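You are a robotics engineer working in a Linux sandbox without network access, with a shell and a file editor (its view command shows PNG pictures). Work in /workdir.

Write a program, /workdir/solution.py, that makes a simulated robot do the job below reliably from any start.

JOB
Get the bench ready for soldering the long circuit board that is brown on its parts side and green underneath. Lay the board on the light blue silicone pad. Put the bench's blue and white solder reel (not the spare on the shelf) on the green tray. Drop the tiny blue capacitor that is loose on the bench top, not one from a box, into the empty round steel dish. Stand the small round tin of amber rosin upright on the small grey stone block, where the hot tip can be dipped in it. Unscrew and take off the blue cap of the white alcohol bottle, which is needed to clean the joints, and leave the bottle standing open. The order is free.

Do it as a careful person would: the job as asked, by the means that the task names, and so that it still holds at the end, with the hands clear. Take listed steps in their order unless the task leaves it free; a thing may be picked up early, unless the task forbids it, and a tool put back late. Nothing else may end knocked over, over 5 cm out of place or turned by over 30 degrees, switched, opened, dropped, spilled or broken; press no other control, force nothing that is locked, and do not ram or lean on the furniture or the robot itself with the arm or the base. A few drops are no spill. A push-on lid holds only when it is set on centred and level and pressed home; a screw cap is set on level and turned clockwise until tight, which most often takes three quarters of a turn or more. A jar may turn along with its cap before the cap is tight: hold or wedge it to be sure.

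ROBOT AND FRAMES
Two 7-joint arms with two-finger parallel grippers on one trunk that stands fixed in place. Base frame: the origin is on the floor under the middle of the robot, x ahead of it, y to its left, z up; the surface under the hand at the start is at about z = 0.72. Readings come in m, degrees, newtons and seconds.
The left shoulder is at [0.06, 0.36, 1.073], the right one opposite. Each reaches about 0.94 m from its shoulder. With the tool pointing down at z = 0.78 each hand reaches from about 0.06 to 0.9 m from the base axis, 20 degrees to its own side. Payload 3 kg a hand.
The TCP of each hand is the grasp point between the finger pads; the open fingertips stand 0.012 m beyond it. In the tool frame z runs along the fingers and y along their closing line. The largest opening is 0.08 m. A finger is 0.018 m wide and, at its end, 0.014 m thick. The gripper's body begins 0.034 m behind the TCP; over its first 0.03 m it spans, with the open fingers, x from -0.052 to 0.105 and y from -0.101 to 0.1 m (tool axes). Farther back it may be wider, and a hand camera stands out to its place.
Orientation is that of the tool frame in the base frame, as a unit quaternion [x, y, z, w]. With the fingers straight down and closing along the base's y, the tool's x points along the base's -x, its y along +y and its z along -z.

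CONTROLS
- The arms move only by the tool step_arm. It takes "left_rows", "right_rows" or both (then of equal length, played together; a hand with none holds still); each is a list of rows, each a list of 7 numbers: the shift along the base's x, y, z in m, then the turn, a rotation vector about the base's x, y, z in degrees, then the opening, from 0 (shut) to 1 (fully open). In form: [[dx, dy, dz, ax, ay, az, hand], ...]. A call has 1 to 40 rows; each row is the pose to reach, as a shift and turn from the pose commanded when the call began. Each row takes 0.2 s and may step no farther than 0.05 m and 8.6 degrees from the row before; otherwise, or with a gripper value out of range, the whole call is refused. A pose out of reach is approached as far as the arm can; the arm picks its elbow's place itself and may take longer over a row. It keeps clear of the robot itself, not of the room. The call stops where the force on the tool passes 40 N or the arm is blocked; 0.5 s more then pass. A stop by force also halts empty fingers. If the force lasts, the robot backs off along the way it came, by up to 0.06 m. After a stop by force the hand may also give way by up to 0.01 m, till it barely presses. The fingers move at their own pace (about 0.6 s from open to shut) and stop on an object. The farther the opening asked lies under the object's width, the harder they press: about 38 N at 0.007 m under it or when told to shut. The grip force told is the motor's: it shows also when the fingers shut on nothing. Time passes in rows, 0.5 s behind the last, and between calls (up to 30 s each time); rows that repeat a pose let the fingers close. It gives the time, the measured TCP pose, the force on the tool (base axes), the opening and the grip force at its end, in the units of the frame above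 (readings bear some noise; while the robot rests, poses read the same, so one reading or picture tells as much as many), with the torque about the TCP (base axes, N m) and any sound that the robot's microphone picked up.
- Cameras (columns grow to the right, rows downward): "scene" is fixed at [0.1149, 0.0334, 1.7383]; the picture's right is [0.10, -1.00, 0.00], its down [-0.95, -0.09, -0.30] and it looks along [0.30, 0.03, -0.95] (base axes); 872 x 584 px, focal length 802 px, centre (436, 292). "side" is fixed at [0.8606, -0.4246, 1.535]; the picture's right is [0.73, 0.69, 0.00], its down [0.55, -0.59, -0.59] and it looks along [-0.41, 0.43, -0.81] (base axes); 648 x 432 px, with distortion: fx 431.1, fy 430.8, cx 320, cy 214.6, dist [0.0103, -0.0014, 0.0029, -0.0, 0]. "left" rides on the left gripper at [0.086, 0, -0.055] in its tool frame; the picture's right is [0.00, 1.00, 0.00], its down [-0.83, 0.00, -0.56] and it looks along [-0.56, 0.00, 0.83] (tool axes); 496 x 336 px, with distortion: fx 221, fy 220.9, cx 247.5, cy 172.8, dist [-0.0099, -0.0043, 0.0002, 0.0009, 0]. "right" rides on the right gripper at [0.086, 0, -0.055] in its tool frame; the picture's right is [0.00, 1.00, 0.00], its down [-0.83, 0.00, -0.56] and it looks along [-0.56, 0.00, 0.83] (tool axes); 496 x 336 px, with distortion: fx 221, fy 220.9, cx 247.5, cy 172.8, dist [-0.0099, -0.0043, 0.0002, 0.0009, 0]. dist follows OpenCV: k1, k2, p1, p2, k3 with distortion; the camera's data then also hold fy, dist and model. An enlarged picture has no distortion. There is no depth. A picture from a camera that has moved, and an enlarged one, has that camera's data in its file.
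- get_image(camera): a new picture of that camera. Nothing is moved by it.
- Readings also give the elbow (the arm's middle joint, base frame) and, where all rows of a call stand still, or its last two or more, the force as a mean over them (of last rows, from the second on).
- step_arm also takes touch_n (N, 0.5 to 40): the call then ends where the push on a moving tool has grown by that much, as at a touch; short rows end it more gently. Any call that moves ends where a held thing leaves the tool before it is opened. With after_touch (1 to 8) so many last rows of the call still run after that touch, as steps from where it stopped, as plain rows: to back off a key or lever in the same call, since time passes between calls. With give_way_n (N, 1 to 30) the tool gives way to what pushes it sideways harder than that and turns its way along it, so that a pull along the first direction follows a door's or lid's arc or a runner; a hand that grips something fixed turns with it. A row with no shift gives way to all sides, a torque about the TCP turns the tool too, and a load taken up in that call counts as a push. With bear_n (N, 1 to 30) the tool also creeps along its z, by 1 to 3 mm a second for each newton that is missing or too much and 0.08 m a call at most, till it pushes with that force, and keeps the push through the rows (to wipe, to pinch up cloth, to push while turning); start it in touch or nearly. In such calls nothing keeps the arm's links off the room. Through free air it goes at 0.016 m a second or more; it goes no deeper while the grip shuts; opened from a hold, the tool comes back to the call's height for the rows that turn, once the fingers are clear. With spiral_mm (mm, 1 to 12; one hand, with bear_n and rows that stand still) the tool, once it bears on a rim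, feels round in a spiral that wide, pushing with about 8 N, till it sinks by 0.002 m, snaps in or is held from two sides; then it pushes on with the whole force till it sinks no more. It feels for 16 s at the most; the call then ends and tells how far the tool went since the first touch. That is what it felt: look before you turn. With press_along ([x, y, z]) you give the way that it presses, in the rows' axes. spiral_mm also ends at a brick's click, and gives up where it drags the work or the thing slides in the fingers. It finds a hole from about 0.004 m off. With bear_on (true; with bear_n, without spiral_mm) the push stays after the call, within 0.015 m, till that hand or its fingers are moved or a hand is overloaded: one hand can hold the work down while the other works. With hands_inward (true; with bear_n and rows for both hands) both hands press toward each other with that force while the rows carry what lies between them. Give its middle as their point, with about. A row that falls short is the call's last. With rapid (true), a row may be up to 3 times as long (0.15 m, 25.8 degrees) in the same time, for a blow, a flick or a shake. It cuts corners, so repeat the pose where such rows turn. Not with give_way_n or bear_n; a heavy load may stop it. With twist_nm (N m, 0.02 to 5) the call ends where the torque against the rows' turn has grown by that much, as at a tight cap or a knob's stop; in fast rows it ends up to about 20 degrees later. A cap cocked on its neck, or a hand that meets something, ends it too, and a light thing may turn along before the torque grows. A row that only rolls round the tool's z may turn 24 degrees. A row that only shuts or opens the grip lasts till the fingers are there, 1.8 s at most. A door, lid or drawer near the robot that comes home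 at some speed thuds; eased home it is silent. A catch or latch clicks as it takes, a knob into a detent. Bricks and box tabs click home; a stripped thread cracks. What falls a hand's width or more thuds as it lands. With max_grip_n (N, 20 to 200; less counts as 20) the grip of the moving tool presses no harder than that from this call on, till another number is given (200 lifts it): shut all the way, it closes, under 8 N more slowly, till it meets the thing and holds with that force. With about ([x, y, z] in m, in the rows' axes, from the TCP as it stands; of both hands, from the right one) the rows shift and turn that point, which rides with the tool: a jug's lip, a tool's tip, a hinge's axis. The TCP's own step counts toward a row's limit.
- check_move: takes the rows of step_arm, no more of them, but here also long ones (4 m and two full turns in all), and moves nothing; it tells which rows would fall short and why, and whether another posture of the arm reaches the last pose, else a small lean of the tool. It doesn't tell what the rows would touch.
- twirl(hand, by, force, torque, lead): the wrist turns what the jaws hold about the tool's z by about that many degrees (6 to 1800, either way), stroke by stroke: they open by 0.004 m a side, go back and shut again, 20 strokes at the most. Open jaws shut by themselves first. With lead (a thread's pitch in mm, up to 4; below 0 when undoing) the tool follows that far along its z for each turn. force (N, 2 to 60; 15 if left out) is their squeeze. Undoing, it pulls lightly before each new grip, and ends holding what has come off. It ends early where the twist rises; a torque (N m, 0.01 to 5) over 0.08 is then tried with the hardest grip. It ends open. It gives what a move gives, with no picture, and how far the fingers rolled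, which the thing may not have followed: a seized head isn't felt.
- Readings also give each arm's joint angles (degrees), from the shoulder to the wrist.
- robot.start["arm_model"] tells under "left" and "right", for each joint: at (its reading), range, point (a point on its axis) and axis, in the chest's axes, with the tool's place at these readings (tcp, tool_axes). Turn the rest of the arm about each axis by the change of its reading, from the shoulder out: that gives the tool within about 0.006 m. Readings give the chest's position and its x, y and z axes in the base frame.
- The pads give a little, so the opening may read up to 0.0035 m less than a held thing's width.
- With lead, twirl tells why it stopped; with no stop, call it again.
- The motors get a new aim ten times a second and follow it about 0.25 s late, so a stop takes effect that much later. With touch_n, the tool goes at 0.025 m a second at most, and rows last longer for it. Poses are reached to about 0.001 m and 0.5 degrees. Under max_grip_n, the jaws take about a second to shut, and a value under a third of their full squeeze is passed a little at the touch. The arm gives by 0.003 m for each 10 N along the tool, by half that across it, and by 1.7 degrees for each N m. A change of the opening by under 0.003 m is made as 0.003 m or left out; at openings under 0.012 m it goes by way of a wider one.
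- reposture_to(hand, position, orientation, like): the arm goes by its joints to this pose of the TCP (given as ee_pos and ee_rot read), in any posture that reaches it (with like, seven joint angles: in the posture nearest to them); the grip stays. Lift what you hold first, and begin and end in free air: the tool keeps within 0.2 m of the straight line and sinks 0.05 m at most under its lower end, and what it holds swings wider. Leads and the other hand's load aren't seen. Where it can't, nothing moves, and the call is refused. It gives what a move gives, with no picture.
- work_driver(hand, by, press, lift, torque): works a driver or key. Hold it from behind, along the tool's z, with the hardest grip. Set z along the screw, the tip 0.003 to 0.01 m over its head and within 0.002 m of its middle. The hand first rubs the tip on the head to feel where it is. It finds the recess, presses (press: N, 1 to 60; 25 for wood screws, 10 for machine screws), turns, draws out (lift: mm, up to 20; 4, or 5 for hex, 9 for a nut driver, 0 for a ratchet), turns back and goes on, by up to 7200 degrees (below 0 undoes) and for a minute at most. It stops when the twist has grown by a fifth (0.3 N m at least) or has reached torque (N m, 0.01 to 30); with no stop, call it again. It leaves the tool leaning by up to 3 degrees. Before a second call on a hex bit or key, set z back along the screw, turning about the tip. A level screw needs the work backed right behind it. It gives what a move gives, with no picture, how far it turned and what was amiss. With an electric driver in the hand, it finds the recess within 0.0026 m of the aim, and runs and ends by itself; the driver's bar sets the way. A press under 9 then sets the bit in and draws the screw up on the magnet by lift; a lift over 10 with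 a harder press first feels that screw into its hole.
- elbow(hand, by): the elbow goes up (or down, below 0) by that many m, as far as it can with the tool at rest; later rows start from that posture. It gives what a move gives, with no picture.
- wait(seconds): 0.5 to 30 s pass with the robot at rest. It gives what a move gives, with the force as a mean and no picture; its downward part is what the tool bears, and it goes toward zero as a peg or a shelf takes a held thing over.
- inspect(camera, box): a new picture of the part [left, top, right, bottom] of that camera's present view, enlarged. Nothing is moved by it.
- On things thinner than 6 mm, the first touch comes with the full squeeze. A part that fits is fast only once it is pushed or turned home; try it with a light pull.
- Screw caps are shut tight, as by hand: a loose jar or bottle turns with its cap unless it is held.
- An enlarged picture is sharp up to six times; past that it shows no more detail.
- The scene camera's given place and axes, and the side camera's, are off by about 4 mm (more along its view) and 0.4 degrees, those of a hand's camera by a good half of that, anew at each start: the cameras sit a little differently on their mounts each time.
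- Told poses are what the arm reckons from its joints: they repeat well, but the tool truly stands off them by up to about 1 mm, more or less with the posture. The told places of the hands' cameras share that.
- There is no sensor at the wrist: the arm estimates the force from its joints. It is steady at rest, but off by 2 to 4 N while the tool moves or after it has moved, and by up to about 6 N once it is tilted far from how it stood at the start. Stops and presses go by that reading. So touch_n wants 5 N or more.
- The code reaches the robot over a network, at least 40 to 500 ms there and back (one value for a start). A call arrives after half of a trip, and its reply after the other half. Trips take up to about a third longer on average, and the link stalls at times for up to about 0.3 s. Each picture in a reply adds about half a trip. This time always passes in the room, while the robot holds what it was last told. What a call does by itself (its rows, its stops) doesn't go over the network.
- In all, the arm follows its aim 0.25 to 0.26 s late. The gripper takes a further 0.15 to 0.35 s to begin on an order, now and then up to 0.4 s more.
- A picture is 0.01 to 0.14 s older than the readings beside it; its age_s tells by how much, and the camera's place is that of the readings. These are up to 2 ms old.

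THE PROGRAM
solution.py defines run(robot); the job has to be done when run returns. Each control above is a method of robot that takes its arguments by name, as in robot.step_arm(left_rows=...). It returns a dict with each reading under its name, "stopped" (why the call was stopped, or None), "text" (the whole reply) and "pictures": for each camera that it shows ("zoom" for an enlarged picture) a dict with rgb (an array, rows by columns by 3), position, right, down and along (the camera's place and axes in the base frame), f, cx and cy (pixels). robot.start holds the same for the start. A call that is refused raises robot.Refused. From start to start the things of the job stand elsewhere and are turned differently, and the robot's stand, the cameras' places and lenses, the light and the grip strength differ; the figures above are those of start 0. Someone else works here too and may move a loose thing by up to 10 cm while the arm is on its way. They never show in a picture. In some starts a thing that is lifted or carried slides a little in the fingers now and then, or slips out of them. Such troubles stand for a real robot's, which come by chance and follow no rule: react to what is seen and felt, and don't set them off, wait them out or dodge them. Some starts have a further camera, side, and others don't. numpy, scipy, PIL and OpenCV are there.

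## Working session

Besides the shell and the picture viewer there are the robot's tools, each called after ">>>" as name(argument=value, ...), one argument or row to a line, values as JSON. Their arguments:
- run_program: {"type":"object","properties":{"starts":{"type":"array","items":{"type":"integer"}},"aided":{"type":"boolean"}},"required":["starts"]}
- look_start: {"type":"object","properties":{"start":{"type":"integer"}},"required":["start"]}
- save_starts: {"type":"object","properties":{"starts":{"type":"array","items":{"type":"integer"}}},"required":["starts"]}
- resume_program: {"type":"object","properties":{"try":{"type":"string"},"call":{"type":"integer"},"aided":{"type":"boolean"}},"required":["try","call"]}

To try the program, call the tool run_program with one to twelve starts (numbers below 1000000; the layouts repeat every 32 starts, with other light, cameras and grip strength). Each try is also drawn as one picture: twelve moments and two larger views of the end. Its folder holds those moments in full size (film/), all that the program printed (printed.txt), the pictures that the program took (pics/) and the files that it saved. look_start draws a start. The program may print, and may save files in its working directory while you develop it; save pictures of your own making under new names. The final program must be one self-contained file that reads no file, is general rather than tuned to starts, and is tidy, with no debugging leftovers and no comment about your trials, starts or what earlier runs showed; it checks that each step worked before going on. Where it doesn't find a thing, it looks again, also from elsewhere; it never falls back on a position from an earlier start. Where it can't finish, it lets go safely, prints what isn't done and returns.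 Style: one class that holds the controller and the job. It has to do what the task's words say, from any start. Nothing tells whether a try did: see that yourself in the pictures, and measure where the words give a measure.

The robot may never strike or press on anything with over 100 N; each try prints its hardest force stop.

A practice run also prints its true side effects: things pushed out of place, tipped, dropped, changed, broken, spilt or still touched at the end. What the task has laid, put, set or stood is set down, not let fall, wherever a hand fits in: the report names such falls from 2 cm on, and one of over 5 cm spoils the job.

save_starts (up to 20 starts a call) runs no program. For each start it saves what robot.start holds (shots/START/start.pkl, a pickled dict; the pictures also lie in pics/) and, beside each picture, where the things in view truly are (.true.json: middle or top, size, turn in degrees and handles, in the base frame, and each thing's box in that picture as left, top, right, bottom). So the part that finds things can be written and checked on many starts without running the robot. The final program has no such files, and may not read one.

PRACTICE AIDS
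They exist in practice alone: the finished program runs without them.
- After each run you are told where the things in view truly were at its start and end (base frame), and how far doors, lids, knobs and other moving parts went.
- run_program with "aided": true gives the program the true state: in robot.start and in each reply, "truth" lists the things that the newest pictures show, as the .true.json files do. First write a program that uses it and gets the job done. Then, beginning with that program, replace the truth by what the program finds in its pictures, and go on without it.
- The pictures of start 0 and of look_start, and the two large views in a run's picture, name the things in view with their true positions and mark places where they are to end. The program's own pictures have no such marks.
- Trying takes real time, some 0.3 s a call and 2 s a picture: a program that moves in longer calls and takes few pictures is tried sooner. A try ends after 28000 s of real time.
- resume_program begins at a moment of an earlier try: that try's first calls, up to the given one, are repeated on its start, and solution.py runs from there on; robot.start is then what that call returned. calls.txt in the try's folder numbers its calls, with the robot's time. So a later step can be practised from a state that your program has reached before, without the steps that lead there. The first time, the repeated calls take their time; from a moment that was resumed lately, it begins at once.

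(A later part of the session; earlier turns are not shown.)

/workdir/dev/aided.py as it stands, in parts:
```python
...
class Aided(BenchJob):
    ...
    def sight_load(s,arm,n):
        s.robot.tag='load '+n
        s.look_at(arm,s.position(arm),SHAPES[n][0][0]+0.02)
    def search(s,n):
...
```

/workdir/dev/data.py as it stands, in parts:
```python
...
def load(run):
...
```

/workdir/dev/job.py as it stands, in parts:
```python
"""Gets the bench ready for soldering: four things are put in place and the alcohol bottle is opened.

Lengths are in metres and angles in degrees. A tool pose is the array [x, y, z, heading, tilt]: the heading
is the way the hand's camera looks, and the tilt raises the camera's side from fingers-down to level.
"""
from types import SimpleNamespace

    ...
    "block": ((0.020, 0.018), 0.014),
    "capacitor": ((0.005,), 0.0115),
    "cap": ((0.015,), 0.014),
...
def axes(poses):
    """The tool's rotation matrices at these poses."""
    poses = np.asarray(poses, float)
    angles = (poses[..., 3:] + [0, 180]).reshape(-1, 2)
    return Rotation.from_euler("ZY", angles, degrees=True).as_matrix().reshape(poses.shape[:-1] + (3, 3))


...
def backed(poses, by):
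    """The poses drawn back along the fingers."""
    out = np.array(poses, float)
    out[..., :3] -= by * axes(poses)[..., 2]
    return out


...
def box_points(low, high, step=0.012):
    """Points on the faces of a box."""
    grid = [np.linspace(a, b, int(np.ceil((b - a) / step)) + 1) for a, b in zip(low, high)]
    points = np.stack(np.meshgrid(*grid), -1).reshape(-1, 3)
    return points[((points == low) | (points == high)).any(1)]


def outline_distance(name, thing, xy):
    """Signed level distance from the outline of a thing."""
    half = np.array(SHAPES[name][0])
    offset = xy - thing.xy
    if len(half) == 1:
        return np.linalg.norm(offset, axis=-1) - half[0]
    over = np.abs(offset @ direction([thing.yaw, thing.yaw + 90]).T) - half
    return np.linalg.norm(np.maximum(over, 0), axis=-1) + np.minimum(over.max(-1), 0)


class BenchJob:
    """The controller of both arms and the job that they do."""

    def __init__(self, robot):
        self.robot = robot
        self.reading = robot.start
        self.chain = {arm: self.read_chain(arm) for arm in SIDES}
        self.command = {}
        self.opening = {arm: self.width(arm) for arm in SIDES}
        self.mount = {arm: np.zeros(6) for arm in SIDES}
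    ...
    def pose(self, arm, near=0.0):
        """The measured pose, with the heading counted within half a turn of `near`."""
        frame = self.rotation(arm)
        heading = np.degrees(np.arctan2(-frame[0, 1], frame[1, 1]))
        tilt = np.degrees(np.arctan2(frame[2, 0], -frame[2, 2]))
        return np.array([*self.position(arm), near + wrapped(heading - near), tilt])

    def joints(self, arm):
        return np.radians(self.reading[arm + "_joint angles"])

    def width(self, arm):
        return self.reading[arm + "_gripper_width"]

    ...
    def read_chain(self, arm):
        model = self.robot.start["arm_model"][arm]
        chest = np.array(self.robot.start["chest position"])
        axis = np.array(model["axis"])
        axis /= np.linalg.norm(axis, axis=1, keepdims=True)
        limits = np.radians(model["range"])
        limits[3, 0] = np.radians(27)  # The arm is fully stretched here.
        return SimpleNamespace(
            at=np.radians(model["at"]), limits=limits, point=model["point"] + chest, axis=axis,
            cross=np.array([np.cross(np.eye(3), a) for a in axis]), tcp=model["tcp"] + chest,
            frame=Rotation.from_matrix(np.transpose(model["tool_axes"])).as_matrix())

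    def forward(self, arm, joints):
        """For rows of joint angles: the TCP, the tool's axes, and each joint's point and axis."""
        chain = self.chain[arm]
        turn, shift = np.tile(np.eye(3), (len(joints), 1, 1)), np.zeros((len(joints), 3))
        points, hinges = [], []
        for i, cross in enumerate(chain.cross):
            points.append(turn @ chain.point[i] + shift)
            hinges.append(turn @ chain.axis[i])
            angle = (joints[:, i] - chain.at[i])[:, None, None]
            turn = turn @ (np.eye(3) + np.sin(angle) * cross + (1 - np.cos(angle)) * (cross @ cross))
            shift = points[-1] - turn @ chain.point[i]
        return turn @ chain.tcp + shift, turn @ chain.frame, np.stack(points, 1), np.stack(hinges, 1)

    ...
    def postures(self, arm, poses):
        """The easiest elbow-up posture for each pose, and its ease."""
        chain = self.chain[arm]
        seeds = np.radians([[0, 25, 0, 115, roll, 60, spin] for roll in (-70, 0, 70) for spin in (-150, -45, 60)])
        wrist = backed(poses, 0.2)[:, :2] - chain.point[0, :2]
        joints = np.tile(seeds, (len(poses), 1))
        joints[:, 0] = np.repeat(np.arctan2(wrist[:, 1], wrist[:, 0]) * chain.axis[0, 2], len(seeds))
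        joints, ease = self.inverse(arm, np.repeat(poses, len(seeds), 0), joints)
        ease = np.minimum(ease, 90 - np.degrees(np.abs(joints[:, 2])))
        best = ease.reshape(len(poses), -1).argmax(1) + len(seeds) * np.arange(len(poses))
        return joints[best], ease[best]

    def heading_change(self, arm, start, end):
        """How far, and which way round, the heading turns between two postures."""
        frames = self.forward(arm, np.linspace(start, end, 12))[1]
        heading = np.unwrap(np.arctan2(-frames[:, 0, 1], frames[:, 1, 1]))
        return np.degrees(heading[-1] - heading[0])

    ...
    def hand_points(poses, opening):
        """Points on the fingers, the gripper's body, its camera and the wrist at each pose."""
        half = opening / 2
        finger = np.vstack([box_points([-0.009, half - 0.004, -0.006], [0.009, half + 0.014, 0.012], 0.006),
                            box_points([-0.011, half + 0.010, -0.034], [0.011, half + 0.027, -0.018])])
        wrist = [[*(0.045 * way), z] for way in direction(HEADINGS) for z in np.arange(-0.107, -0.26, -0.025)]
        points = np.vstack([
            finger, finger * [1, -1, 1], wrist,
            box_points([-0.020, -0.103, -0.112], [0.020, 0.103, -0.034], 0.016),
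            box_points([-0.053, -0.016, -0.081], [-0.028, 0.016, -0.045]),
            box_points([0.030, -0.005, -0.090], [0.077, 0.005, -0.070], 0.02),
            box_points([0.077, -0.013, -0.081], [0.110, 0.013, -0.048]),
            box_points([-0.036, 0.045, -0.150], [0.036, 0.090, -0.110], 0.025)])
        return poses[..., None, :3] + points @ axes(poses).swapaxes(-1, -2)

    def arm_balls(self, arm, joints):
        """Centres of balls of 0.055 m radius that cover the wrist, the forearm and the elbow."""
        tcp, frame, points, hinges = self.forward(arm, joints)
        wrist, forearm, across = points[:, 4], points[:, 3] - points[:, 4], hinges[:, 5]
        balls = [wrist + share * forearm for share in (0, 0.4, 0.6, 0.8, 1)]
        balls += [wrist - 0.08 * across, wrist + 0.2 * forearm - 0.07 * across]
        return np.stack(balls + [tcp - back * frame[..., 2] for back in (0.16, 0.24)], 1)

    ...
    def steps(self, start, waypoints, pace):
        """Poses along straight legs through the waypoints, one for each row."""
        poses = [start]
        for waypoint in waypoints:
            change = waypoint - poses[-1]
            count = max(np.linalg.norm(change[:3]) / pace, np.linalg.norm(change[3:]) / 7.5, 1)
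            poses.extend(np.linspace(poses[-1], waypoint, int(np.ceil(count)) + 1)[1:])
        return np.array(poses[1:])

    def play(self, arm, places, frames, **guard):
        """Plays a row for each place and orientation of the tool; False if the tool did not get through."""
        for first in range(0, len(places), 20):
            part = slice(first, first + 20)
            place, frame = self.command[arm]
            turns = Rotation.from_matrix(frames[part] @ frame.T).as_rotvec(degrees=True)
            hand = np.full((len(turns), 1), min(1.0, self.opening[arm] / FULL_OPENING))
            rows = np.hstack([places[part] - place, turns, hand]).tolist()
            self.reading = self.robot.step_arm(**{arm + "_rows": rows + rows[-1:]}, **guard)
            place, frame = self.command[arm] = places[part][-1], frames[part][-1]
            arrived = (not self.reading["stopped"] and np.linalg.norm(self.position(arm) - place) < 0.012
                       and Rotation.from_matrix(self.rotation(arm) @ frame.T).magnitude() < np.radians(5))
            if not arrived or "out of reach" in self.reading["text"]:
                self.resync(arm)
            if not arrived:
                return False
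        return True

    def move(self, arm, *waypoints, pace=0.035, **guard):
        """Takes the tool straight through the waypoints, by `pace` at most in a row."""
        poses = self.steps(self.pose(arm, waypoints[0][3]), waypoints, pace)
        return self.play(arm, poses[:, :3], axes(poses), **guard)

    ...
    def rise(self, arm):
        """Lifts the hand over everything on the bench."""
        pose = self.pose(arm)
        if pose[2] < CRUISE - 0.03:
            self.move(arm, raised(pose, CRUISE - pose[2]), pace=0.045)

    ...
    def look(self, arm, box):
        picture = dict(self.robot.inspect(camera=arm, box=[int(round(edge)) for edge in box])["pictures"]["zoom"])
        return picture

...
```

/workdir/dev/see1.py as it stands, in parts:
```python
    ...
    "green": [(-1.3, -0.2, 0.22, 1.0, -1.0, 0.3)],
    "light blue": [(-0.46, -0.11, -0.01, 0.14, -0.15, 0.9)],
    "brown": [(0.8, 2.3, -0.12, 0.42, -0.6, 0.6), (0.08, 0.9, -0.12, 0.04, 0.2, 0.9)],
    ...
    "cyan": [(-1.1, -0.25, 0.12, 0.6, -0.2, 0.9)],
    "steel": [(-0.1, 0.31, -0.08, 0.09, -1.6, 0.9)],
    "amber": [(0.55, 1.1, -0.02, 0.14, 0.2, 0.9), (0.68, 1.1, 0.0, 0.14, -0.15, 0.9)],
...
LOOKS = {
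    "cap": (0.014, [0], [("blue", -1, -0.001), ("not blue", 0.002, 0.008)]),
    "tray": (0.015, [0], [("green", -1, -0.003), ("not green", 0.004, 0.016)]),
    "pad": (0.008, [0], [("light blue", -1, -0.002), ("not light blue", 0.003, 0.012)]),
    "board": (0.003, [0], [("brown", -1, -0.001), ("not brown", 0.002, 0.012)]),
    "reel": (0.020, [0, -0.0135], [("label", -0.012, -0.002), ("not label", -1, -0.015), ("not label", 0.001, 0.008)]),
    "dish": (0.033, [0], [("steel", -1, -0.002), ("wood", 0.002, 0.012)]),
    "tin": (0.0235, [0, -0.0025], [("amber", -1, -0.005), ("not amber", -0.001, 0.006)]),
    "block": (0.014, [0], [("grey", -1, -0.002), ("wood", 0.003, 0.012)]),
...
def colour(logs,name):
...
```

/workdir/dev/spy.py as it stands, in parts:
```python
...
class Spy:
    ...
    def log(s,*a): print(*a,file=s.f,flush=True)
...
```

```bash
cd /workdir/dev; mkdir -p old; cp p?_*.py job.py aided.py old/; python - <<'E'
import pickle,numpy as np
from scipy.spatial.transform import Rotation as R
o=[]
for s in range(40):
    S=pickle.load(open(f'/workdir/shots/{s}/start.pkl','rb'))
    for a in('left','right'):
        p=S['pictures'][a];F=R.from_quat(S[a+'_ee_rot']).as_matrix()
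        o.append([*((np.array(p['position'])-S[a+'_ee_pos'])@F),*(np.array(p['along'])@F),p['f'],p['cx'],p['cy'],*p['rgb'].shape[:2],*S[a+'_ee_pos'],*S['chest position']])
o=np.array(o);np.set_printoptions(suppress=True,linewidth=200);print(o.min(0).round(3));print(o.max(0).round(3))
E
cat > p1_head.py <<'E'
"""Gets the bench ready for soldering: four things are put in place and the alcohol bottle is opened.

Lengths are in metres and angles in degrees. A tool pose is the array [x, y, z, heading, tilt]: the heading
is the way the hand's camera looks, and the tilt raises the camera's side from fingers-down to level.
A thing is known by its middle (xy), its turn (yaw) and the height of its foot over the bench.
"""
from itertools import product
from types import SimpleNamespace

import cv2
import numpy as np
from scipy import ndimage
from scipy.optimize import least_squares
from scipy.spatial.transform import Rotation

SIDES = {"left": 1, "right": -1}
OTHER = {"left": "right", "right": "left"}
FULL_OPENING = 0.08
CAMERA_PLACE = np.array([0.086, 0.0, -0.055])
CAMERA_AXES = np.array([[0.0, 1.0, 0.0], [-0.827, 0.0, -0.562], [-0.562, 0.0, 0.827]])

BENCH = 0.72
CRUISE = 1.0
HOVER = 0.085
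LOADED_HOVER = 0.048
HEADINGS = np.arange(-180.0, 180.0, 15.0)

# The middle and the half sizes of the part of the bench that the hands reach.
WORKSPACE = ((0.62, 0.0), (0.38, 0.58))

# Poses of the left hand, mirrored for the right one: out of the way, and for looking over the bench.
PARK = (0.33, 0.60, 1.10, 0, 0)
STATIONS = [(0.60, 0.29, 1.14, -90, 0), (0.72, 0.24, 1.14, 0, 5), (0.48, 0.12, 1.12, 0, 20), (0.54, 0.28, 1.14, 75, 5)]

# Half sizes (one number for a round thing) and heights.
SHAPES = {
    "reel": ((0.0225,), 0.020),
    "tray": ((0.083, 0.062), 0.015),
    "tin": ((0.020,), 0.024),
    "block": ((0.020, 0.018), 0.014),
    "capacitor": ((0.005,), 0.0115),
    "dish": ((0.040,), 0.033),
    "board": ((0.088, 0.025), 0.016),
    "pad": ((0.045, 0.031), 0.008),
    "bottle": ((0.026,), 0.125),
    "cap": ((0.015,), 0.014),
}

# For each thing to carry: where it goes, how high it rests there and how far off the middle it may be.
GOALS = {
    "reel": SimpleNamespace(name="tray", rest=0.002, leeway=0.028),
    "tin": SimpleNamespace(name="block", rest=0.014, leeway=0.007),
    "capacitor": SimpleNamespace(name="dish", rest=0.005, leeway=0.030),
    "board": SimpleNamespace(name="pad", rest=0.008, leeway=0.018),
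}

# How far over a thing's foot the fingertips end, how much higher they may be stopped and still hold it,
# and the openings before the grip and at the release.
GRIPS = {
    "reel": SimpleNamespace(tips=0.002, slack=0.006, before=0.060, after=0.058),
    "tin": SimpleNamespace(tips=0.004, slack=0.007, before=0.055, after=0.052),
    "capacitor": SimpleNamespace(tips=0.002, slack=0.003, before=0.024, after=0.018),
    "board": SimpleNamespace(tips=0.0, slack=0.0025, before=0.062, after=0.060),
    "cap": SimpleNamespace(tips=0.0, slack=0.003, before=0.046, after=0.042),
}

# The bottle is held from the side while the other hand, leaning away from the holder, turns the cap.
CAP_SEAT = 0.111
CAP_ALONG = -0.0035
HOLD_HEIGHT = 0.065
HOLD_TILT = 85.0
STAND_OFF = 0.06
TURN_TILT = 30.0
HALF_STROKE = 40.0

# A colour is one or more boxes in three tones, given by their ends: red over blue, green over both, and
# brightness. The tones are logarithms, in a picture that is balanced so that the bench has WOOD's colour.
WOOD = np.array([130, 102, 78])
COLOURS = {
    "wood": [(0.30, 0.75, -0.07, 0.10, -0.75, 0.6)],
    "green": [(-1.3, -0.2, 0.22, 1.0, -1.0, 0.3)],
    "light blue": [(-0.46, -0.11, -0.01, 0.14, -0.25, 0.9)],
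    "brown": [(0.8, 2.3, -0.12, 0.42, -0.6, 0.6), (0.08, 0.9, -0.12, 0.03, 0.2, 0.9)],
    "label": [(-1.0, 0.14, -0.1, 0.5, -0.15, 0.9)],
    "steel": [(-0.1, 0.33, -0.08, 0.09, -1.6, 0.9)],
    "amber": [(0.55, 1.1, -0.02, 0.14, 0.2, 0.9), (0.66, 1.1, 0.0, 0.14, -0.15, 0.9), (0.2, 0.7, -0.02, 0.1, 0.35, 0.9)],
    "grey": [(-0.1, 0.22, -0.07, 0.07, -0.6, 0.28)],
    "navy": [(-1.6, -0.12, -0.3, 0.04, -1.5, 0.3)],
    "silver": [(-0.6, 0.18, -0.14, 0.07, -0.4, 0.9)],
    "blue": [(-1.3, -0.45, -0.14, 0.1, -0.3, 0.7)],
    "white": [(-0.14, 0.22, -0.08, 0.08, -0.15, 0.9)],
}

# A thing seen from above: the height of its face, its edges, and bands (colour, from, to, the share of the
# band that has this colour). Edges and bands are placed by their distance outside the thing's outline.
LOOKS = {
    "reel": (0.020, [0, -0.0135], [("not label", -1, -0.015, 1), ("label", -0.012, -0.002, 1),
                                   ("not label", 0.001, 0.008, 1)]),
    "tray": (0.015, [0], [("green", -1, -0.003, 1), ("not green", 0.004, 0.016, 1)]),
    "tin": (0.0235, [0, -0.0025], [("amber", -1, -0.005, 0.8), ("not amber", 0, 0.006, 0.9)]),
    "block": (0.014, [0], [("grey", -1, -0.002, 1), ("wood", 0.003, 0.012, 0.9)]),
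    "capacitor": (0.0115, [0], [("silver", -1, -0.0015, 1), ("navy", -0.001, 0.002, 0.12), ("ground", 0.006, 0.014, 1)]),
    "dish": (0.033, [0], [("steel", -1, -0.002, 0.9), ("wood", 0.002, 0.012, 0.9)]),
    "board": (0.003, [0], [("brown", -1, -0.001, 0.8), ("not brown", 0.002, 0.012, 1)]),
    "pad": (0.008, [0], [("light blue", -1, -0.002, 1), ("not light blue", 0.003, 0.012, 1)]),
    "bottle": (0.097, [0], [("white", -0.01, -0.001, 0.9), ("not white", 0.002, 0.01, 0.7)]),
    "cap": (0.014, [0], [("blue", -1, -0.001, 1), ("not blue", 0.002, 0.008, 1)]),
}


def axes(poses):
    """The tool's rotation matrices at these poses."""
    poses = np.asarray(poses, float)
    angles = (poses[..., 3:] + [0, 180]).reshape(-1, 2)
    return Rotation.from_euler("ZY", angles, degrees=True).as_matrix().reshape(poses.shape[:-1] + (3, 3))


def posed(xy, z, heading, tilt):
    xy = np.asarray(xy, float)
    return np.stack(np.broadcast_arrays(xy[..., 0], xy[..., 1], z, heading, tilt), -1)


def mirrored(pose, arm):
    return np.array(pose, float) * [1, SIDES[arm], 1, SIDES[arm], 1]


def raised(poses, by):
    return poses + np.array([0, 0, by, 0, 0])


def at_height(poses, z):
    return raised(poses * [1, 1, 0, 1, 1], z)


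def backed(poses, by):
    """The poses drawn back along the fingers."""
    out = np.array(poses, float)
    out[..., :3] -= by * axes(poses)[..., 2]
    return out


def grasp_pose(name, xy, foot, heading, tilt, along):
    """Where the tool stands to hold a thing `along` from its middle. A tilted tool holds it far out between
    the pads, which adds to the reach."""
    lean = np.radians(tilt)
    height = BENCH + foot + GRIPS[name].tips + 0.009 * np.sin(lean) + 0.012 * np.cos(lean)
    return posed(xy + (along + 0.01 * np.sin(lean)) * direction(heading), height, heading, tilt)


def legs(start, waypoints, pace):
    """Poses along straight legs through the waypoints, one for each row."""
    poses = [start]
    for waypoint in waypoints:
        change = waypoint - poses[-1]
        count = max(np.linalg.norm(change[:3]) / pace, np.linalg.norm(change[3:]) / 7.5, 1)
        poses.extend(np.linspace(poses[-1], waypoint, int(np.ceil(count)) + 1)[1:])
    return np.array(poses[1:])


def direction(angle):
    return np.stack([np.cos(np.radians(angle)), np.sin(np.radians(angle))], -1)


def bearing(way):
    return np.degrees(np.arctan2(way[1], way[0]))


def wrapped(angle, period=360.0):
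    return (angle + period / 2) % period - period / 2


def box_points(low, high, step=0.012):
    """Points on the faces of a box."""
    lines = [np.linspace(a, b, int(np.ceil((b - a) / step)) + 1) for a, b in zip(low, high)]
    points = np.stack(np.meshgrid(*lines), -1).reshape(-1, 3)
    return points[((points == low) | (points == high)).any(1)]


def outline_distance(name, thing, xy):
    """Signed level distance from the outline of a thing."""
    half = np.array(SHAPES[name][0])
    offset = xy - thing.xy
    if len(half) == 1:
        return np.linalg.norm(offset, axis=-1) - half[0]
    over = np.abs(offset @ direction([thing.yaw, thing.yaw + 90]).T) - half
    return np.linalg.norm(np.maximum(over, 0), axis=-1) + np.minimum(over.max(-1), 0)


def outline_points(name, margin=0.0):
    """Points round a thing, in its own axes."""
    half = np.array(SHAPES[name][0]) + margin
    if len(half) == 1:
        return half * direction(HEADINGS)
    corners = half * np.array([[1, 1], [-1, 1], [-1, -1], [1, -1]])
    return np.linspace(corners, np.roll(corners, 1, 0), 12, endpoint=False).reshape(-1, 2)


def level_grid(centre, half, cell):
    """A level grid of square cells; its rows run along x and its columns along y."""
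    count = np.ceil(np.broadcast_to(half, 2) / cell).astype(int)
    return SimpleNamespace(origin=np.asarray(centre) - count * cell, cell=cell, shape=tuple(2 * count + 1))


def cell_centres(grid):
    return grid.origin + grid.cell * np.moveaxis(np.indices(grid.shape), 0, -1)


def signed_distance(mask, grid):
    """A function that gives the distance of level points from the marked cells, below zero within them."""
    distance = grid.cell * (ndimage.distance_transform_edt(~mask) - ndimage.distance_transform_edt(mask))
    return lambda xy: ndimage.map_coordinates(
        distance, np.moveaxis((xy - grid.origin) / grid.cell, -1, 0), order=1, mode="nearest")


def colour_share(picture, colour):
    """How far, from 0 to 1, each pixel of a balanced picture has the colour."""
    if colour.startswith("not "):
        return 1 - colour_share(picture, colour[4:])
    red, green, blue = np.moveaxis(picture, -1, 0)
    tones = (red - blue, green - (red + blue) / 2, np.maximum(np.maximum(red, green), blue))
    share = 0
    for box in COLOURS[colour]:
        inside = 1
        for tone, low, high, softness in zip(tones, box[::2], box[1::2], (0.12, 0.05, 0.2)):
            inside = np.minimum(inside, 0.5 + np.minimum(tone - low, high - tone) / softness)
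        share = np.maximum(share, inside)
    return share


def edge_field(picture, faint):
    """Edges as vectors at twice the angle of their normal, of length 1 where the slope is far over `faint`."""
    by_x, by_y = (cv2.Sobel(picture, -1, *order, scale=1 / 8) for order in ((0, 1), (1, 0)))
    xx, yy, xy = ((a * b) @ np.full(3, 1 / 3, np.float32) for a, b in ((by_x, by_x), (by_y, by_y), (by_x, by_y)))
    strength = xx + yy + faint ** 2
    return [(xx - yy) / strength, 2 * xy / strength]


def correlated(layer, kernel):
    return cv2.filter2D(layer, -1, kernel.astype(np.float32), borderType=cv2.BORDER_CONSTANT)


E
cat > p2_ctrl.py <<'E'
class BenchJob:
    """The controller of both arms and the job that they do."""

    def __init__(self, robot):
        self.robot = robot
        self.reading = robot.start
        self.chain = {arm: self.read_chain(arm) for arm in SIDES}
        self.command = {arm: (self.position(arm), self.rotation(arm)) for arm in SIDES}
        self.opening = {arm: self.width(arm) for arm in SIDES}
        self.mount = {arm: np.zeros(6) for arm in SIDES}
        self.balance = {}
        self.things = {}
        self.clutter = []
        self.bare = self.inland = None
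        self.load = None
        self.failed = []
        self.surveys = 0

    # ---- Readings ----

    def position(self, arm):
        return np.array(self.reading[arm + "_ee_pos"])

    def rotation(self, arm):
        return Rotation.from_quat(self.reading[arm + "_ee_rot"]).as_matrix()

    def pose(self, arm, near=0.0):
        """The measured pose, with the heading counted within half a turn of `near`."""
        frame = self.rotation(arm)
        heading = bearing([frame[1, 1], -frame[0, 1]])
        return np.array([*self.position(arm), near + wrapped(heading - near), bearing([-frame[2, 2], frame[2, 0]])])

    def joints(self, arm):
        return np.radians(self.reading[arm + "_joint angles"])

    def width(self, arm):
        return self.reading[arm + "_gripper_width"]

    def holds(self, arm, name):
        return -0.005 < self.width(arm) - 2 * SHAPES[name][0][-1] < 0.004

    def loaded(self):
        """Whether the thing that was picked up is still between the fingers."""
        return self.load is not None and self.width(self.load.arm) > 0.003

    # ---- Kinematics ----

    def read_chain(self, arm):
        model = self.robot.start["arm_model"][arm]
        chest = np.array(self.robot.start["chest position"])
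        axis = np.array(model["axis"])
        axis /= np.linalg.norm(axis, axis=1, keepdims=True)
        limits = np.radians(model["range"])
        limits[3, 0] = np.radians(27)  # The arm is fully stretched here.
        return SimpleNamespace(
            at=np.radians(model["at"]), limits=limits, point=model["point"] + chest, axis=axis,
            cross=np.array([np.cross(np.eye(3), a) for a in axis]), tcp=model["tcp"] + chest,
            frame=Rotation.from_matrix(np.transpose(model["tool_axes"])).as_matrix())

    def forward(self, arm, joints):
        """For rows of joint angles: the TCP, the tool's axes, and each joint's point and axis."""
        chain = self.chain[arm]
        turn, shift = np.tile(np.eye(3), (len(joints), 1, 1)), np.zeros((len(joints), 3))
        points, hinges = [], []
        for i, cross in enumerate(chain.cross):
            points.append(turn @ chain.point[i] + shift)
            hinges.append(turn @ chain.axis[i])
            angle = (joints[:, i] - chain.at[i])[:, None, None]
            turn = turn @ (np.eye(3) + np.sin(angle) * cross + (1 - np.cos(angle)) * (cross @ cross))
            shift = points[-1] - turn @ chain.point[i]
        return turn @ chain.tcp + shift, turn @ chain.frame, np.stack(points, 1), np.stack(hinges, 1)

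    def inverse(self, arm, poses, joints):
        """Joint angles for the poses, from the given ones on and without rolling the upper arm, and the ease
        of each: the degrees left to the nearest joint limit, or minus the millimetres by which it misses."""
        low, high = self.chain[arm].limits.T
        frames = axes(poses)
        for _ in range(40):
            tcp, frame, points, hinges = self.forward(arm, joints)
            twist = Rotation.from_matrix(frames @ frame.swapaxes(1, 2)).as_rotvec()
            error = np.hstack([poses[:, :3] - tcp, 0.25 * twist])
            effects = np.concatenate([np.cross(hinges, tcp[:, None] - points), 0.25 * hinges], 2)
            effects[:, 2] = 0
            normal = effects.swapaxes(1, 2) @ effects + 1e-4 * np.eye(6)
            step = (effects @ np.linalg.solve(normal, error[..., None]))[..., 0]
            joints = np.clip(joints + step / np.maximum(1, np.abs(step).max(1, keepdims=True) / 0.4), low, high)
        missed = 1000 * np.linalg.norm(error, axis=1)
        spare = np.degrees(np.minimum(joints - low, high - joints).min(1))
        spare = np.minimum(spare, 60 + 2 * poses[:, 4] - np.degrees(np.abs(joints[:, 4])))  # No flipped wrist.
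        return joints, np.where(missed < 1, spare, -missed)

    def postures(self, arm, poses):
        """The easiest elbow-up posture for each pose, and its ease."""
        chain = self.chain[arm]
        seeds = np.radians([[0, 25, 0, 115, roll, 60, spin] for roll in (-70, 0, 70) for spin in (-150, -45, 60)])
        wrist = backed(poses, 0.2)[:, :2] - chain.point[0, :2]
        joints = np.tile(seeds, (len(poses), 1))
        joints[:, 0] = np.repeat(np.arctan2(wrist[:, 1], wrist[:, 0]) * chain.axis[0, 2], len(seeds))
        joints, ease = self.inverse(arm, np.repeat(poses, len(seeds), 0), joints)
        best = ease.reshape(len(poses), -1).argmax(1) + len(seeds) * np.arange(len(poses))
        return joints[best], ease[best]

    def descents(self, arm, poses, stand_off):
        """For poses at the bench that are come to from above: the postures there and aloft, and their ease."""
        low, ease = self.postures(arm, poses)
        aloft, ease_aloft = self.inverse(arm, at_height(backed(poses, stand_off), CRUISE), low)
        return low, aloft, np.minimum(ease, ease_aloft)

    def heading_change(self, arm, start, end):
        """How far, and which way round, the heading turns between two postures."""
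        frames = self.forward(arm, np.linspace(start, end, 12))[1]
        heading = np.unwrap(np.arctan2(-frames[:, 0, 1], frames[:, 1, 1]))
        return np.degrees(heading[-1] - heading[0])

    # ---- Free space ----

    @staticmethod
    def hand_points(poses, opening):
        """Points on the fingers, the gripper's body, its camera and the wrist at each pose."""
        half = opening / 2
        finger = np.vstack([box_points([-0.009, half - 0.004, -0.006], [0.009, half + 0.014, 0.012], 0.006),
                            box_points([-0.011, half + 0.010, -0.034], [0.011, half + 0.027, -0.018])])
        wrist = [[*(0.045 * way), z] for way in direction(HEADINGS) for z in np.arange(-0.107, -0.26, -0.025)]
        points = np.vstack([
            finger, finger * [1, -1, 1], wrist,
            box_points([-0.020, -0.103, -0.112], [0.020, 0.103, -0.034], 0.016),
            box_points([-0.053, -0.016, -0.081], [-0.028, 0.016, -0.045]),
            box_points([0.030, -0.005, -0.090], [0.077, 0.005, -0.070], 0.02),
            box_points([0.077, -0.013, -0.081], [0.110, 0.013, -0.048]),
            box_points([-0.036, 0.045, -0.150], [0.036, 0.090, -0.110], 0.025)])
        return poses[..., None, :3] + points @ axes(poses).swapaxes(-1, -2)

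    @staticmethod
    def load_points(name, poses, along):
        """Points round the foot of a thing that is held at each of these poses, which share one tilt."""
        tool = grasp_pose(name, np.zeros(2), 0, 0, poses[0, 4], along)
        ahead, left = direction(poses[:, None, 3]), direction(poses[:, None, 3] + 90)
        outline = outline_points(name) - tool[:2]
        xy = poses[:, None, :2] + outline[:, :1] * ahead + outline[:, 1:] * left
        return posed(xy, poses[:, None, 2] - tool[2] + BENCH, 0, 0)[..., :3]

    def arm_balls(self, arm, joints):
        """Centres of balls of 0.055 m radius that cover the wrist, the forearm and the elbow."""
        tcp, frame, points, hinges = self.forward(arm, joints)
        wrist, forearm, across = points[:, 4], points[:, 3] - points[:, 4], hinges[:, 5]
        balls = [wrist + share * forearm for share in (0, 0.4, 0.6, 0.8, 1)]
        balls += [wrist - 0.08 * across, wrist + 0.2 * forearm - 0.07 * across]
        return np.stack(balls + [tcp - back * frame[..., 2] for back in (0.16, 0.24)], 1)

    def arm_gap(self, joints):
        """For rows of joint angles of both arms: how far each arm stays from the other arm and its hand."""
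        least = 1.0
        for arm in SIDES:
            tcp, frame = self.forward(arm, joints[arm])[:2]
            ends = np.array([[0, 0.1, -0.07], [0, -0.1, -0.07], [0.1, 0, -0.065], [0, 0.08, -0.13]])
            hand = tcp[:, None] + ends @ frame.swapaxes(1, 2)
            others = self.arm_balls(OTHER[arm], joints[OTHER[arm]])[:, None]
            for own, thickness in ((self.arm_balls(arm, joints[arm]), 0.15), (hand, 0.085)):
                least = np.minimum(least, np.linalg.norm(own[:, :, None] - others, axis=-1).min((1, 2)) - thickness)
        return least

    def gap(self, points, skip=()):
        """The least distance of each set of points from the things, the clutter and the robot's own stand."""
        xy, height = points[..., :2], points[..., 2] - BENCH
        blocks = [(outline_distance(name, thing, xy), thing.foot + SHAPES[name][1], 1.0)
                  for name, thing in self.things.items() if name not in skip]
        blocks += [(distance(xy), top, 0.3) for distance, top in self.clutter]
        blocks.append((xy[..., 0] - 0.18, 0.04, 1.0))
        least = np.ones(points.shape[:-2])
        for beside, top, sureness in blocks:
            over = height - top
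            distance = np.hypot(np.maximum(beside, 0), np.maximum(over, 0))
            least = np.minimum(least, (distance + sureness * np.minimum(np.maximum(beside, over), 0)).min(-1))
        return least

    # ---- Motion ----

    def resync(self, arm):
        self.command[arm] = (self.position(arm), self.rotation(arm))

    def play(self, arm, places, frames, **guard):
        """Plays a row for each place and orientation of the tool; False if the tool did not get through."""
        for first in range(0, len(places), 20):
            part = slice(first, first + 20)
            place, frame = self.command[arm]
            turns = Rotation.from_matrix(frames[part] @ frame.T).as_rotvec(degrees=True)
            rows = np.hstack([places[part] - place, turns])
            lead = int(max(np.linalg.norm(rows[0, :3]) / 0.049, np.linalg.norm(rows[0, 3:]) / 8.4))
            rows = np.vstack([np.linspace(0, rows[0], lead + 2)[1:-1], rows, rows[-1:]])
            hand = np.full((len(rows), 1), min(1.0, self.opening[arm] / FULL_OPENING))
            self.reading = self.robot.step_arm(**{arm + "_rows": np.hstack([rows, hand]).tolist()}, **guard)
            place, frame = self.command[arm] = places[part][-1], frames[part][-1]
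            arrived = (not self.reading["stopped"] and np.linalg.norm(self.position(arm) - place) < 0.01
                       and Rotation.from_matrix(self.rotation(arm) @ frame.T).magnitude() < np.radians(5))
            if not arrived or "out of reach" in self.reading["text"]:
                self.resync(arm)
            if not arrived:
                return False
        return True

    def move(self, arm, *waypoints, pace=0.03, **guard):
        """Takes the tool straight through the waypoints, by `pace` at most in a row."""
        poses = legs(self.pose(arm, waypoints[0][3]), waypoints, pace)
        return self.play(arm, poses[:, :3], axes(poses), **guard)

    def creep(self, arm, *waypoints):
        """A slow move that ends at a touch."""
        return self.move(arm, *waypoints, pace=0.01, touch_n=10)

    def feel_down(self, arm, pose, past=0.0):
        """Lowers the tool gently to `past` below the pose, or to a touch. Tells how far over the pose it ends."""
        for _ in range(3):
            before = self.position(arm)[2]
            if self.move(arm, raised(pose, -past), pace=0.002, touch_n=5):
                break
            if self.position(arm)[2] < pose[2] + 0.0015 or self.position(arm)[2] > before - 0.0007:
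                break
        return self.position(arm)[2] - pose[2]

    def grip(self, arm, opening):
        self.opening[arm] = opening
        row = [0, 0, 0, 0, 0, 0, opening / FULL_OPENING]
        self.reading = self.robot.step_arm(**{arm + "_rows": [row] * 3})
        if self.reading["stopped"]:
            self.resync(arm)

    def rise(self, arm):
        """Lifts the hand over everything on the bench."""
        if self.position(arm)[2] < CRUISE - 0.03:
            self.move(arm, at_height(self.pose(arm), CRUISE), pace=0.04)

    def sweep(self, arm, joints):
        """Takes the hand the way it goes when all joints turn evenly, if that keeps clear of the other arm."""
        way = np.linspace(self.joints(arm), joints, 600)
        if self.arm_gap({arm: way[60::20], OTHER[arm]: self.joints(OTHER[arm])[None]}).min() < 0:
            return False
        places, frames = self.forward(arm, way)[:2]
        places[:, 2] = np.maximum(places[:, 2], min(places[0, 2], places[-1, 2]))
        turns = np.degrees(Rotation.from_matrix(frames[1:] @ frames[:-1].swapaxes(1, 2)).magnitude())
        rows = np.cumsum(np.maximum(np.linalg.norm(np.diff(places, axis=0), axis=1) / 0.03, turns / 7))
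        keep = np.append(np.searchsorted(rows, np.arange(1, rows[-1])), -1)
        return self.play(arm, places[keep], frames[keep])

    def swing(self, arm, pose, joints=None):
        """Takes the empty hand to a pose high over the bench; False unless the arm ends in the posture meant."""
        self.rise(arm)
        if joints is None:
            joints = self.postures(arm, pose[None])[0][0]
        try:
            self.reading = self.robot.reposture_to(
                hand=arm, position=pose[:3].tolist(), like=np.degrees(joints).tolist(),
                orientation=Rotation.from_matrix(axes(pose)).as_quat().tolist())
            self.resync(arm)
            arrived = not self.reading["stopped"]
        except self.robot.Refused:
            arrived = self.sweep(arm, joints)
        balls = self.arm_balls(arm, np.array([joints, self.joints(arm)]))
        return arrived and np.abs(balls[0] - balls[1]).max() < 0.12 and abs(joints[6] - self.joints(arm)[6]) < 1.5

    def parked(self, arm):
        return np.linalg.norm(self.position(arm) - mirrored(PARK, arm)[:3]) < 0.03

    def park(self, arm):
        if not self.parked(arm):
            self.swing(arm, mirrored(PARK, arm))
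        return self.parked(arm)

    def approach(self, arm, pose, joints):
        """Brings the empty hand down to a pose from above, slowly from the height of the tallest thing on."""
        careful = at_height(pose, max(pose[2], BENCH + 0.135))
        return (self.swing(arm, at_height(pose, CRUISE), joints) and self.move(arm, careful)
                and (careful[2] == pose[2] or self.creep(arm, pose)))

E
cat > p3_see.py <<'E'
    # ---- Looking ----

    def look(self, arm, box):
        """A view: an enlarged picture from a hand's camera, its geometry, and which of its pixels count."""
        picture = self.robot.inspect(camera=arm, box=[int(edge) for edge in box])["pictures"]["zoom"]
        lens = np.array([[picture["f"], 0, picture["cx"] - 0.5], [0, picture["f"], picture["cy"] - 0.5], [0, 0, 1]])
        return SimpleNamespace(
            arm=arm, rgb=picture["rgb"], clear=np.ones(picture["rgb"].shape[:2], np.uint8), lens=lens,
            place=np.array(picture["position"]), axes=np.array([picture[way] for way in ("right", "down", "along")]))

    def look_at(self, arm, point, radius):
        camera = self.robot.start["pictures"][arm]
        offset = CAMERA_AXES @ ((point - self.position(arm)) @ self.rotation(arm) - CAMERA_PLACE)
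        size, scale = np.array(camera["rgb"].shape[1::-1]), camera["f"] / max(offset[2], 0.02)
        half = size * min(radius * scale / size[1], 0.5)
        centre = np.clip([camera["cx"], camera["cy"]] + scale * offset[:2], half, size - half)
        return self.look(arm, [*(centre - half), *(centre + half)])

    def optics(self, view):
        """The camera's place, put right for how it sits on its mount, and the matrix that projects from there."""
        mount = self.mount[view.arm]
        return view.place + mount[:3] @ view.axes, view.lens @ Rotation.from_rotvec(mount[3:]).as_matrix() @ view.axes

    def pixels(self, view, points):
        place, projection = self.optics(view)
        rays = (points - place) @ projection.T
        return rays[..., :2] / np.maximum(rays[..., 2:], 0.02)

    def blank(self, views, name):
        """Takes the pixels that a thing covers out of the views."""
        thing = self.things[name]
        outline = thing.xy + outline_points(name, 0.004) @ direction([thing.yaw, thing.yaw + 90])
        points = np.vstack([posed(outline, BENCH + z, 0, 0)[:, :3] for z in (0, thing.foot + SHAPES[name][1])])
        for view in views:
            cv2.fillConvexPoly(view.clear, cv2.convexHull(self.pixels(view, points).astype(np.int32)), 0)

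    def evidence(self, views, grid, height, colours):
        """Maps of what the views show in a level plane: how many see each cell, and their mean of the two
        parts of the edge field and of each colour."""
        layers = np.zeros((3 + len(colours), *grid.shape), np.float32)
        for view in views:
            place, projection = self.optics(view)
            corner = np.append(grid.origin, BENCH + height) - place
            warp = projection @ np.column_stack([[0, grid.cell, 0], [grid.cell, 0, 0], corner])
            seen = cv2.erode(cv2.warpPerspective(view.clear, warp, grid.shape[::-1], flags=cv2.WARP_INVERSE_MAP), None)
            left, top, width, depth = cv2.boundingRect(seen)
            if not width:
                continue
            cells_per_pixel = -corner[2] / view.lens[0, 0] / grid.cell
            picture = np.log((view.rgb * self.balance[view.arm] + 8) / np.float32(WOOD[0] + 8))
            picture = cv2.warpPerspective(
                cv2.GaussianBlur(picture, (0, 0), max(0.6, 0.45 / cells_per_pixel)),
                warp @ [[1, 0, left], [0, 1, top], [0, 0, 1]], (width, depth),
                flags=cv2.WARP_INVERSE_MAP | cv2.INTER_LINEAR, borderMode=cv2.BORDER_REPLICATE)
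            shown = [np.ones((depth, width)), *edge_field(picture, 0.03 / max(1, cells_per_pixel))]
            shown += [colour_share(picture, colour) for colour in colours]
            part = np.s_[..., top:top + depth, left:left + width]
            layers[part] += seen[part] * np.array(shown, np.float32)
        layers[1:] /= np.maximum(layers[0], 1)
        return layers

    def match(self, name, views, grid, foot, yaws):
        """For each cell of the grid: how well, from 0 to 1, the thing fits there, and at which of the yaws."""
        height, edges, bands = LOOKS[name]
        colours = [band[0].replace("ground", "steel" if foot else "wood") for band in bands]
        layers = self.evidence(views, grid, foot + height, colours)
        layers[3:, layers[0] == 0] = 0.7  # What is out of sight hardly speaks against a fit.
        around = cell_centres(level_grid([0, 0], np.linalg.norm(SHAPES[name][0]) + bands[-1][2], grid.cell))
        best, best_yaw = np.zeros(grid.shape), np.zeros(grid.shape)
        for yaw in yaws if len(SHAPES[name][0]) == 2 else [0.0]:
            distance = outline_distance(name, SimpleNamespace(xy=0, yaw=yaw), around)
            x, y = np.gradient(distance / grid.cell)
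            line = sum(np.exp(-((distance - edge) / (0.8 * grid.cell)) ** 2) for edge in edges)
            line /= line.sum()
            fit = correlated(layers[1], line * (x * x - y * y)) + correlated(layers[2], line * 2 * x * y)
            for layer, (_, inner, outer, share) in zip(layers[3:], bands):
                band = (distance > inner) & (distance < outer)
                fit *= np.minimum(correlated(layer, band / (band.sum() * share)), 1)
            best_yaw[fit > best] = yaw
            best = np.maximum(best, fit)
        return best, best_yaw

    def find(self, name, views, centre, half, foot=0.0, least=0.25):
        """The thing at its best fit within `half` of the centre, or None if no fit there reaches `least`."""
        radius, cell = np.linalg.norm(SHAPES[name][0]), np.clip(SHAPES[name][0][-1] / 8, 0.0015, 0.004)
        step = np.degrees(2 * cell / radius)
        coarse = level_grid(centre, np.add(half, radius + 0.016), cell)
        fits, yaws = self.match(name, views, coarse, foot, np.arange(0, 180, step))
        places = cell_centres(coarse)
        fits[(np.abs(places - centre) > np.add(half, cell)).any(-1)] = 0
        peaks = np.argwhere((fits == ndimage.maximum_filter(fits, 9)) & (fits > max(least, fits.max()) / 3))
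        found = []
        for peak in sorted(map(tuple, peaks), key=lambda cell_index: -fits[cell_index])[:8]:
            fine = level_grid(places[peak], radius + 0.02, cell / 3)
            fit, yaw = self.match(name, views, fine, foot, yaws[peak] + step * np.linspace(-1, 1, 9))
            top = np.unravel_index(fit.argmax(), fit.shape)
            found.append(SimpleNamespace(xy=cell_centres(fine)[top], yaw=yaw[top], foot=foot, fit=fit[top]))
        thing = max((thing for thing in found if thing.fit > least), key=lambda thing: thing.fit, default=None)
        if thing and name == "reel":
            # The reel's yaw points to the cyan side of its label, where the end of the wire sticks out.
            label = level_grid(thing.xy, 0.016, 0.001)
            cyan = self.evidence(views, label, foot + LOOKS[name][0], ["cyan"])[3]
            thing.yaw = bearing((cyan[..., None] * (cell_centres(label) - thing.xy)).sum((0, 1)))
        return thing

    def sight(self, arm, name, within=0.01):
        """Looks at a thing from close by and gives it as found, or None if it is not where it was."""
        thing = self.things[name]
        view = self.look_at(arm, np.append(thing.xy, BENCH + thing.foot + LOOKS[name][0]), SHAPES[name][0][0] + 0.03)
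        found = self.find(name, [view], thing.xy, 0.025, thing.foot, least=0.12)
        return found if found and np.linalg.norm(found.xy - thing.xy) < within else None

    def confirm(self, arm, name, within=0.01):
        """Whether a thing is seen where it was; its place is then taken from this closer look."""
        found = self.sight(arm, name, within)
        if found:
            self.things[name] = found
        return found is not None

    def recognise(self, views):
        """Finds all things anew. A goal that is hidden under its thing keeps the place where it was last seen."""
        known, self.things = self.things, {}
        found = {"cap": self.find("cap", views, *WORKSPACE, CAP_SEAT)}
        if found["cap"]:
            found["bottle"] = SimpleNamespace(xy=found["cap"].xy, yaw=0.0, foot=0.0)
        else:
            found["bottle"] = self.find("bottle", views, *WORKSPACE)
            found["cap"] = self.find("cap", views, *WORKSPACE)
        if found["bottle"]:
            self.things["bottle"] = found["bottle"]
            self.blank(views, "bottle")
        for name, goal in GOALS.items():
            found[goal.name] = self.find(goal.name, views, *WORKSPACE)
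            support = found[goal.name] or known.get(goal.name)
            on_top = support and self.find(name, views, support.xy, SHAPES[goal.name][0][0], goal.rest)
            if on_top and outline_distance(goal.name, support, on_top.xy) < 0:
                found[name], found[goal.name] = on_top, support
            else:
                found[name] = self.find(name, views, *WORKSPACE)
        self.things = {name: thing for name, thing in found.items() if thing}

    def calibrate(self, views):
        """Finds how the cameras sit on their mounts, so that all views agree on where the things are."""
        names = [name for name in ("reel", "tin", "block", "capacitor", "dish", "pad", "cap") if name in self.things]
        marks = []
        for view, (index, name) in product(views, enumerate(names)):
            thing = self.things[name]
            found = self.find(name, [view], thing.xy, 0.008, thing.foot, least=0.55)
            if found:
                height = BENCH + thing.foot + LOOKS[name][0]
                marks.append((view, index, np.append(thing.xy, height), self.pixels(view, np.append(found.xy, height))))

        def misfit(values):
            mounts, shifts = values[:12].reshape(2, 6), values[12:].reshape(-1, 2)
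            self.mount = dict(zip(SIDES, mounts))
            errors = [(self.pixels(view, point + [*shifts[index], 0]) - pixel) / 0.6
                      for view, index, point, pixel in marks]
            return np.concatenate([*errors, *(mounts / [0.002, 0.002, 0.003, 0.003, 0.003, 0.004]), values[12:] / 0.05])

        values = least_squares(misfit, np.zeros(12 + 2 * len(names)), x_scale=0.003, loss="soft_l1").x
        self.mount = dict(zip(SIDES, values[:12].reshape(2, 6)))

    def map_bench(self, views):
        """Maps the bench's edge, its bare wood, and the clutter on it: all is taken as low, what is broad as tall."""
        for name in self.things:
            self.blank(views, name)
        grid = level_grid(WORKSPACE[0], np.add(WORKSPACE[1], 0.1), 0.002)
        seen, _, _, wood = self.evidence(views, grid, 0.003, ["wood"])
        parts = ndimage.label(ndimage.binary_opening(wood > 0.7, iterations=6))[0]
        broad = (parts > 0) & (np.bincount(parts.ravel())[parts] * grid.cell ** 2 > 0.008)
        bench = cv2.fillConvexPoly(np.zeros(grid.shape), cv2.convexHull(cv2.findNonZero(broad.astype(np.uint8))), 1) > 0
        behind_edge = np.logical_or.accumulate(ndimage.binary_erosion(bench, iterations=8))
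        clutter = ndimage.binary_opening(behind_edge & (seen > 0) & (wood < 0.35), np.ones((2, 2)))
        tall = ndimage.binary_opening(ndimage.binary_closing(clutter, iterations=2), iterations=6)
        tall = ndimage.binary_dilation(tall, iterations=6, mask=clutter)
        self.clutter = [(signed_distance(clutter, grid), 0.009), (signed_distance(tall, grid), 0.055)]
        self.bare = signed_distance(~bench | (wood < 0.5), grid)
        self.inland = signed_distance(~bench, grid)

    def survey(self):
        """Looks over the bench with both hands, from somewhat other places each time."""
        shift = np.append(0.03 * direction(137.5 * self.surveys), [0, 0, 0])
        views = []
        for arm in sorted(SIDES, key=self.parked):
            if not (self.park(OTHER[arm]) or self.park(arm) and self.park(OTHER[arm])):
                continue
            rows, columns = self.robot.start["pictures"][arm]["rgb"].shape[:2]
            own = []
            for station in STATIONS:
                self.swing(arm, mirrored(station, arm) + shift)
                own += [self.look(arm, [left, 0, left + 2 * columns / 3, 2 * rows / 3]) for left in (0, columns / 3)]
            self.balance.setdefault(arm, (WOOD / self.wood_colour(own)).astype(np.float32))
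            views += own
        if views:
            self.recognise(views)
            if not self.surveys:
                self.calibrate(views)
            self.map_bench(views)
            self.surveys += 1

    def wood_colour(self, views):
        """The colour that most of the bench in front of the robot has."""
        xy = cell_centres(level_grid([0.57, 0.0], [0.15, 0.3], 0.01)).reshape(-1, 2)
        colours = []
        for view in views:
            pixels = self.pixels(view, posed(xy, BENCH, 0, 0)[:, :3])
            column, row = pixels[((pixels > 0) & (pixels < view.clear.shape[::-1])).all(1)].astype(int).T
            colours.append(view.rgb[row, column])
        return np.median(np.vstack(colours), 0)

E
sed -i 's|    "steel": \[|    "cyan": [(-1.2, -0.15, 0.08, 0.6, -0.3, 0.9)],\n    "steel": [|' p1_head.py
```

```text
[  0.085  -0.002  -0.055  -0.564  -0.002   0.826 221.    247.5   172.8   336.    496.      0.406  -0.374   0.975  -0.     -0.      1.073]
[  0.088  -0.001  -0.053  -0.56    0.002   0.828 221.    247.5   172.8   336.    496.      0.664   0.426   1.082   0.      0.      1.073]
```

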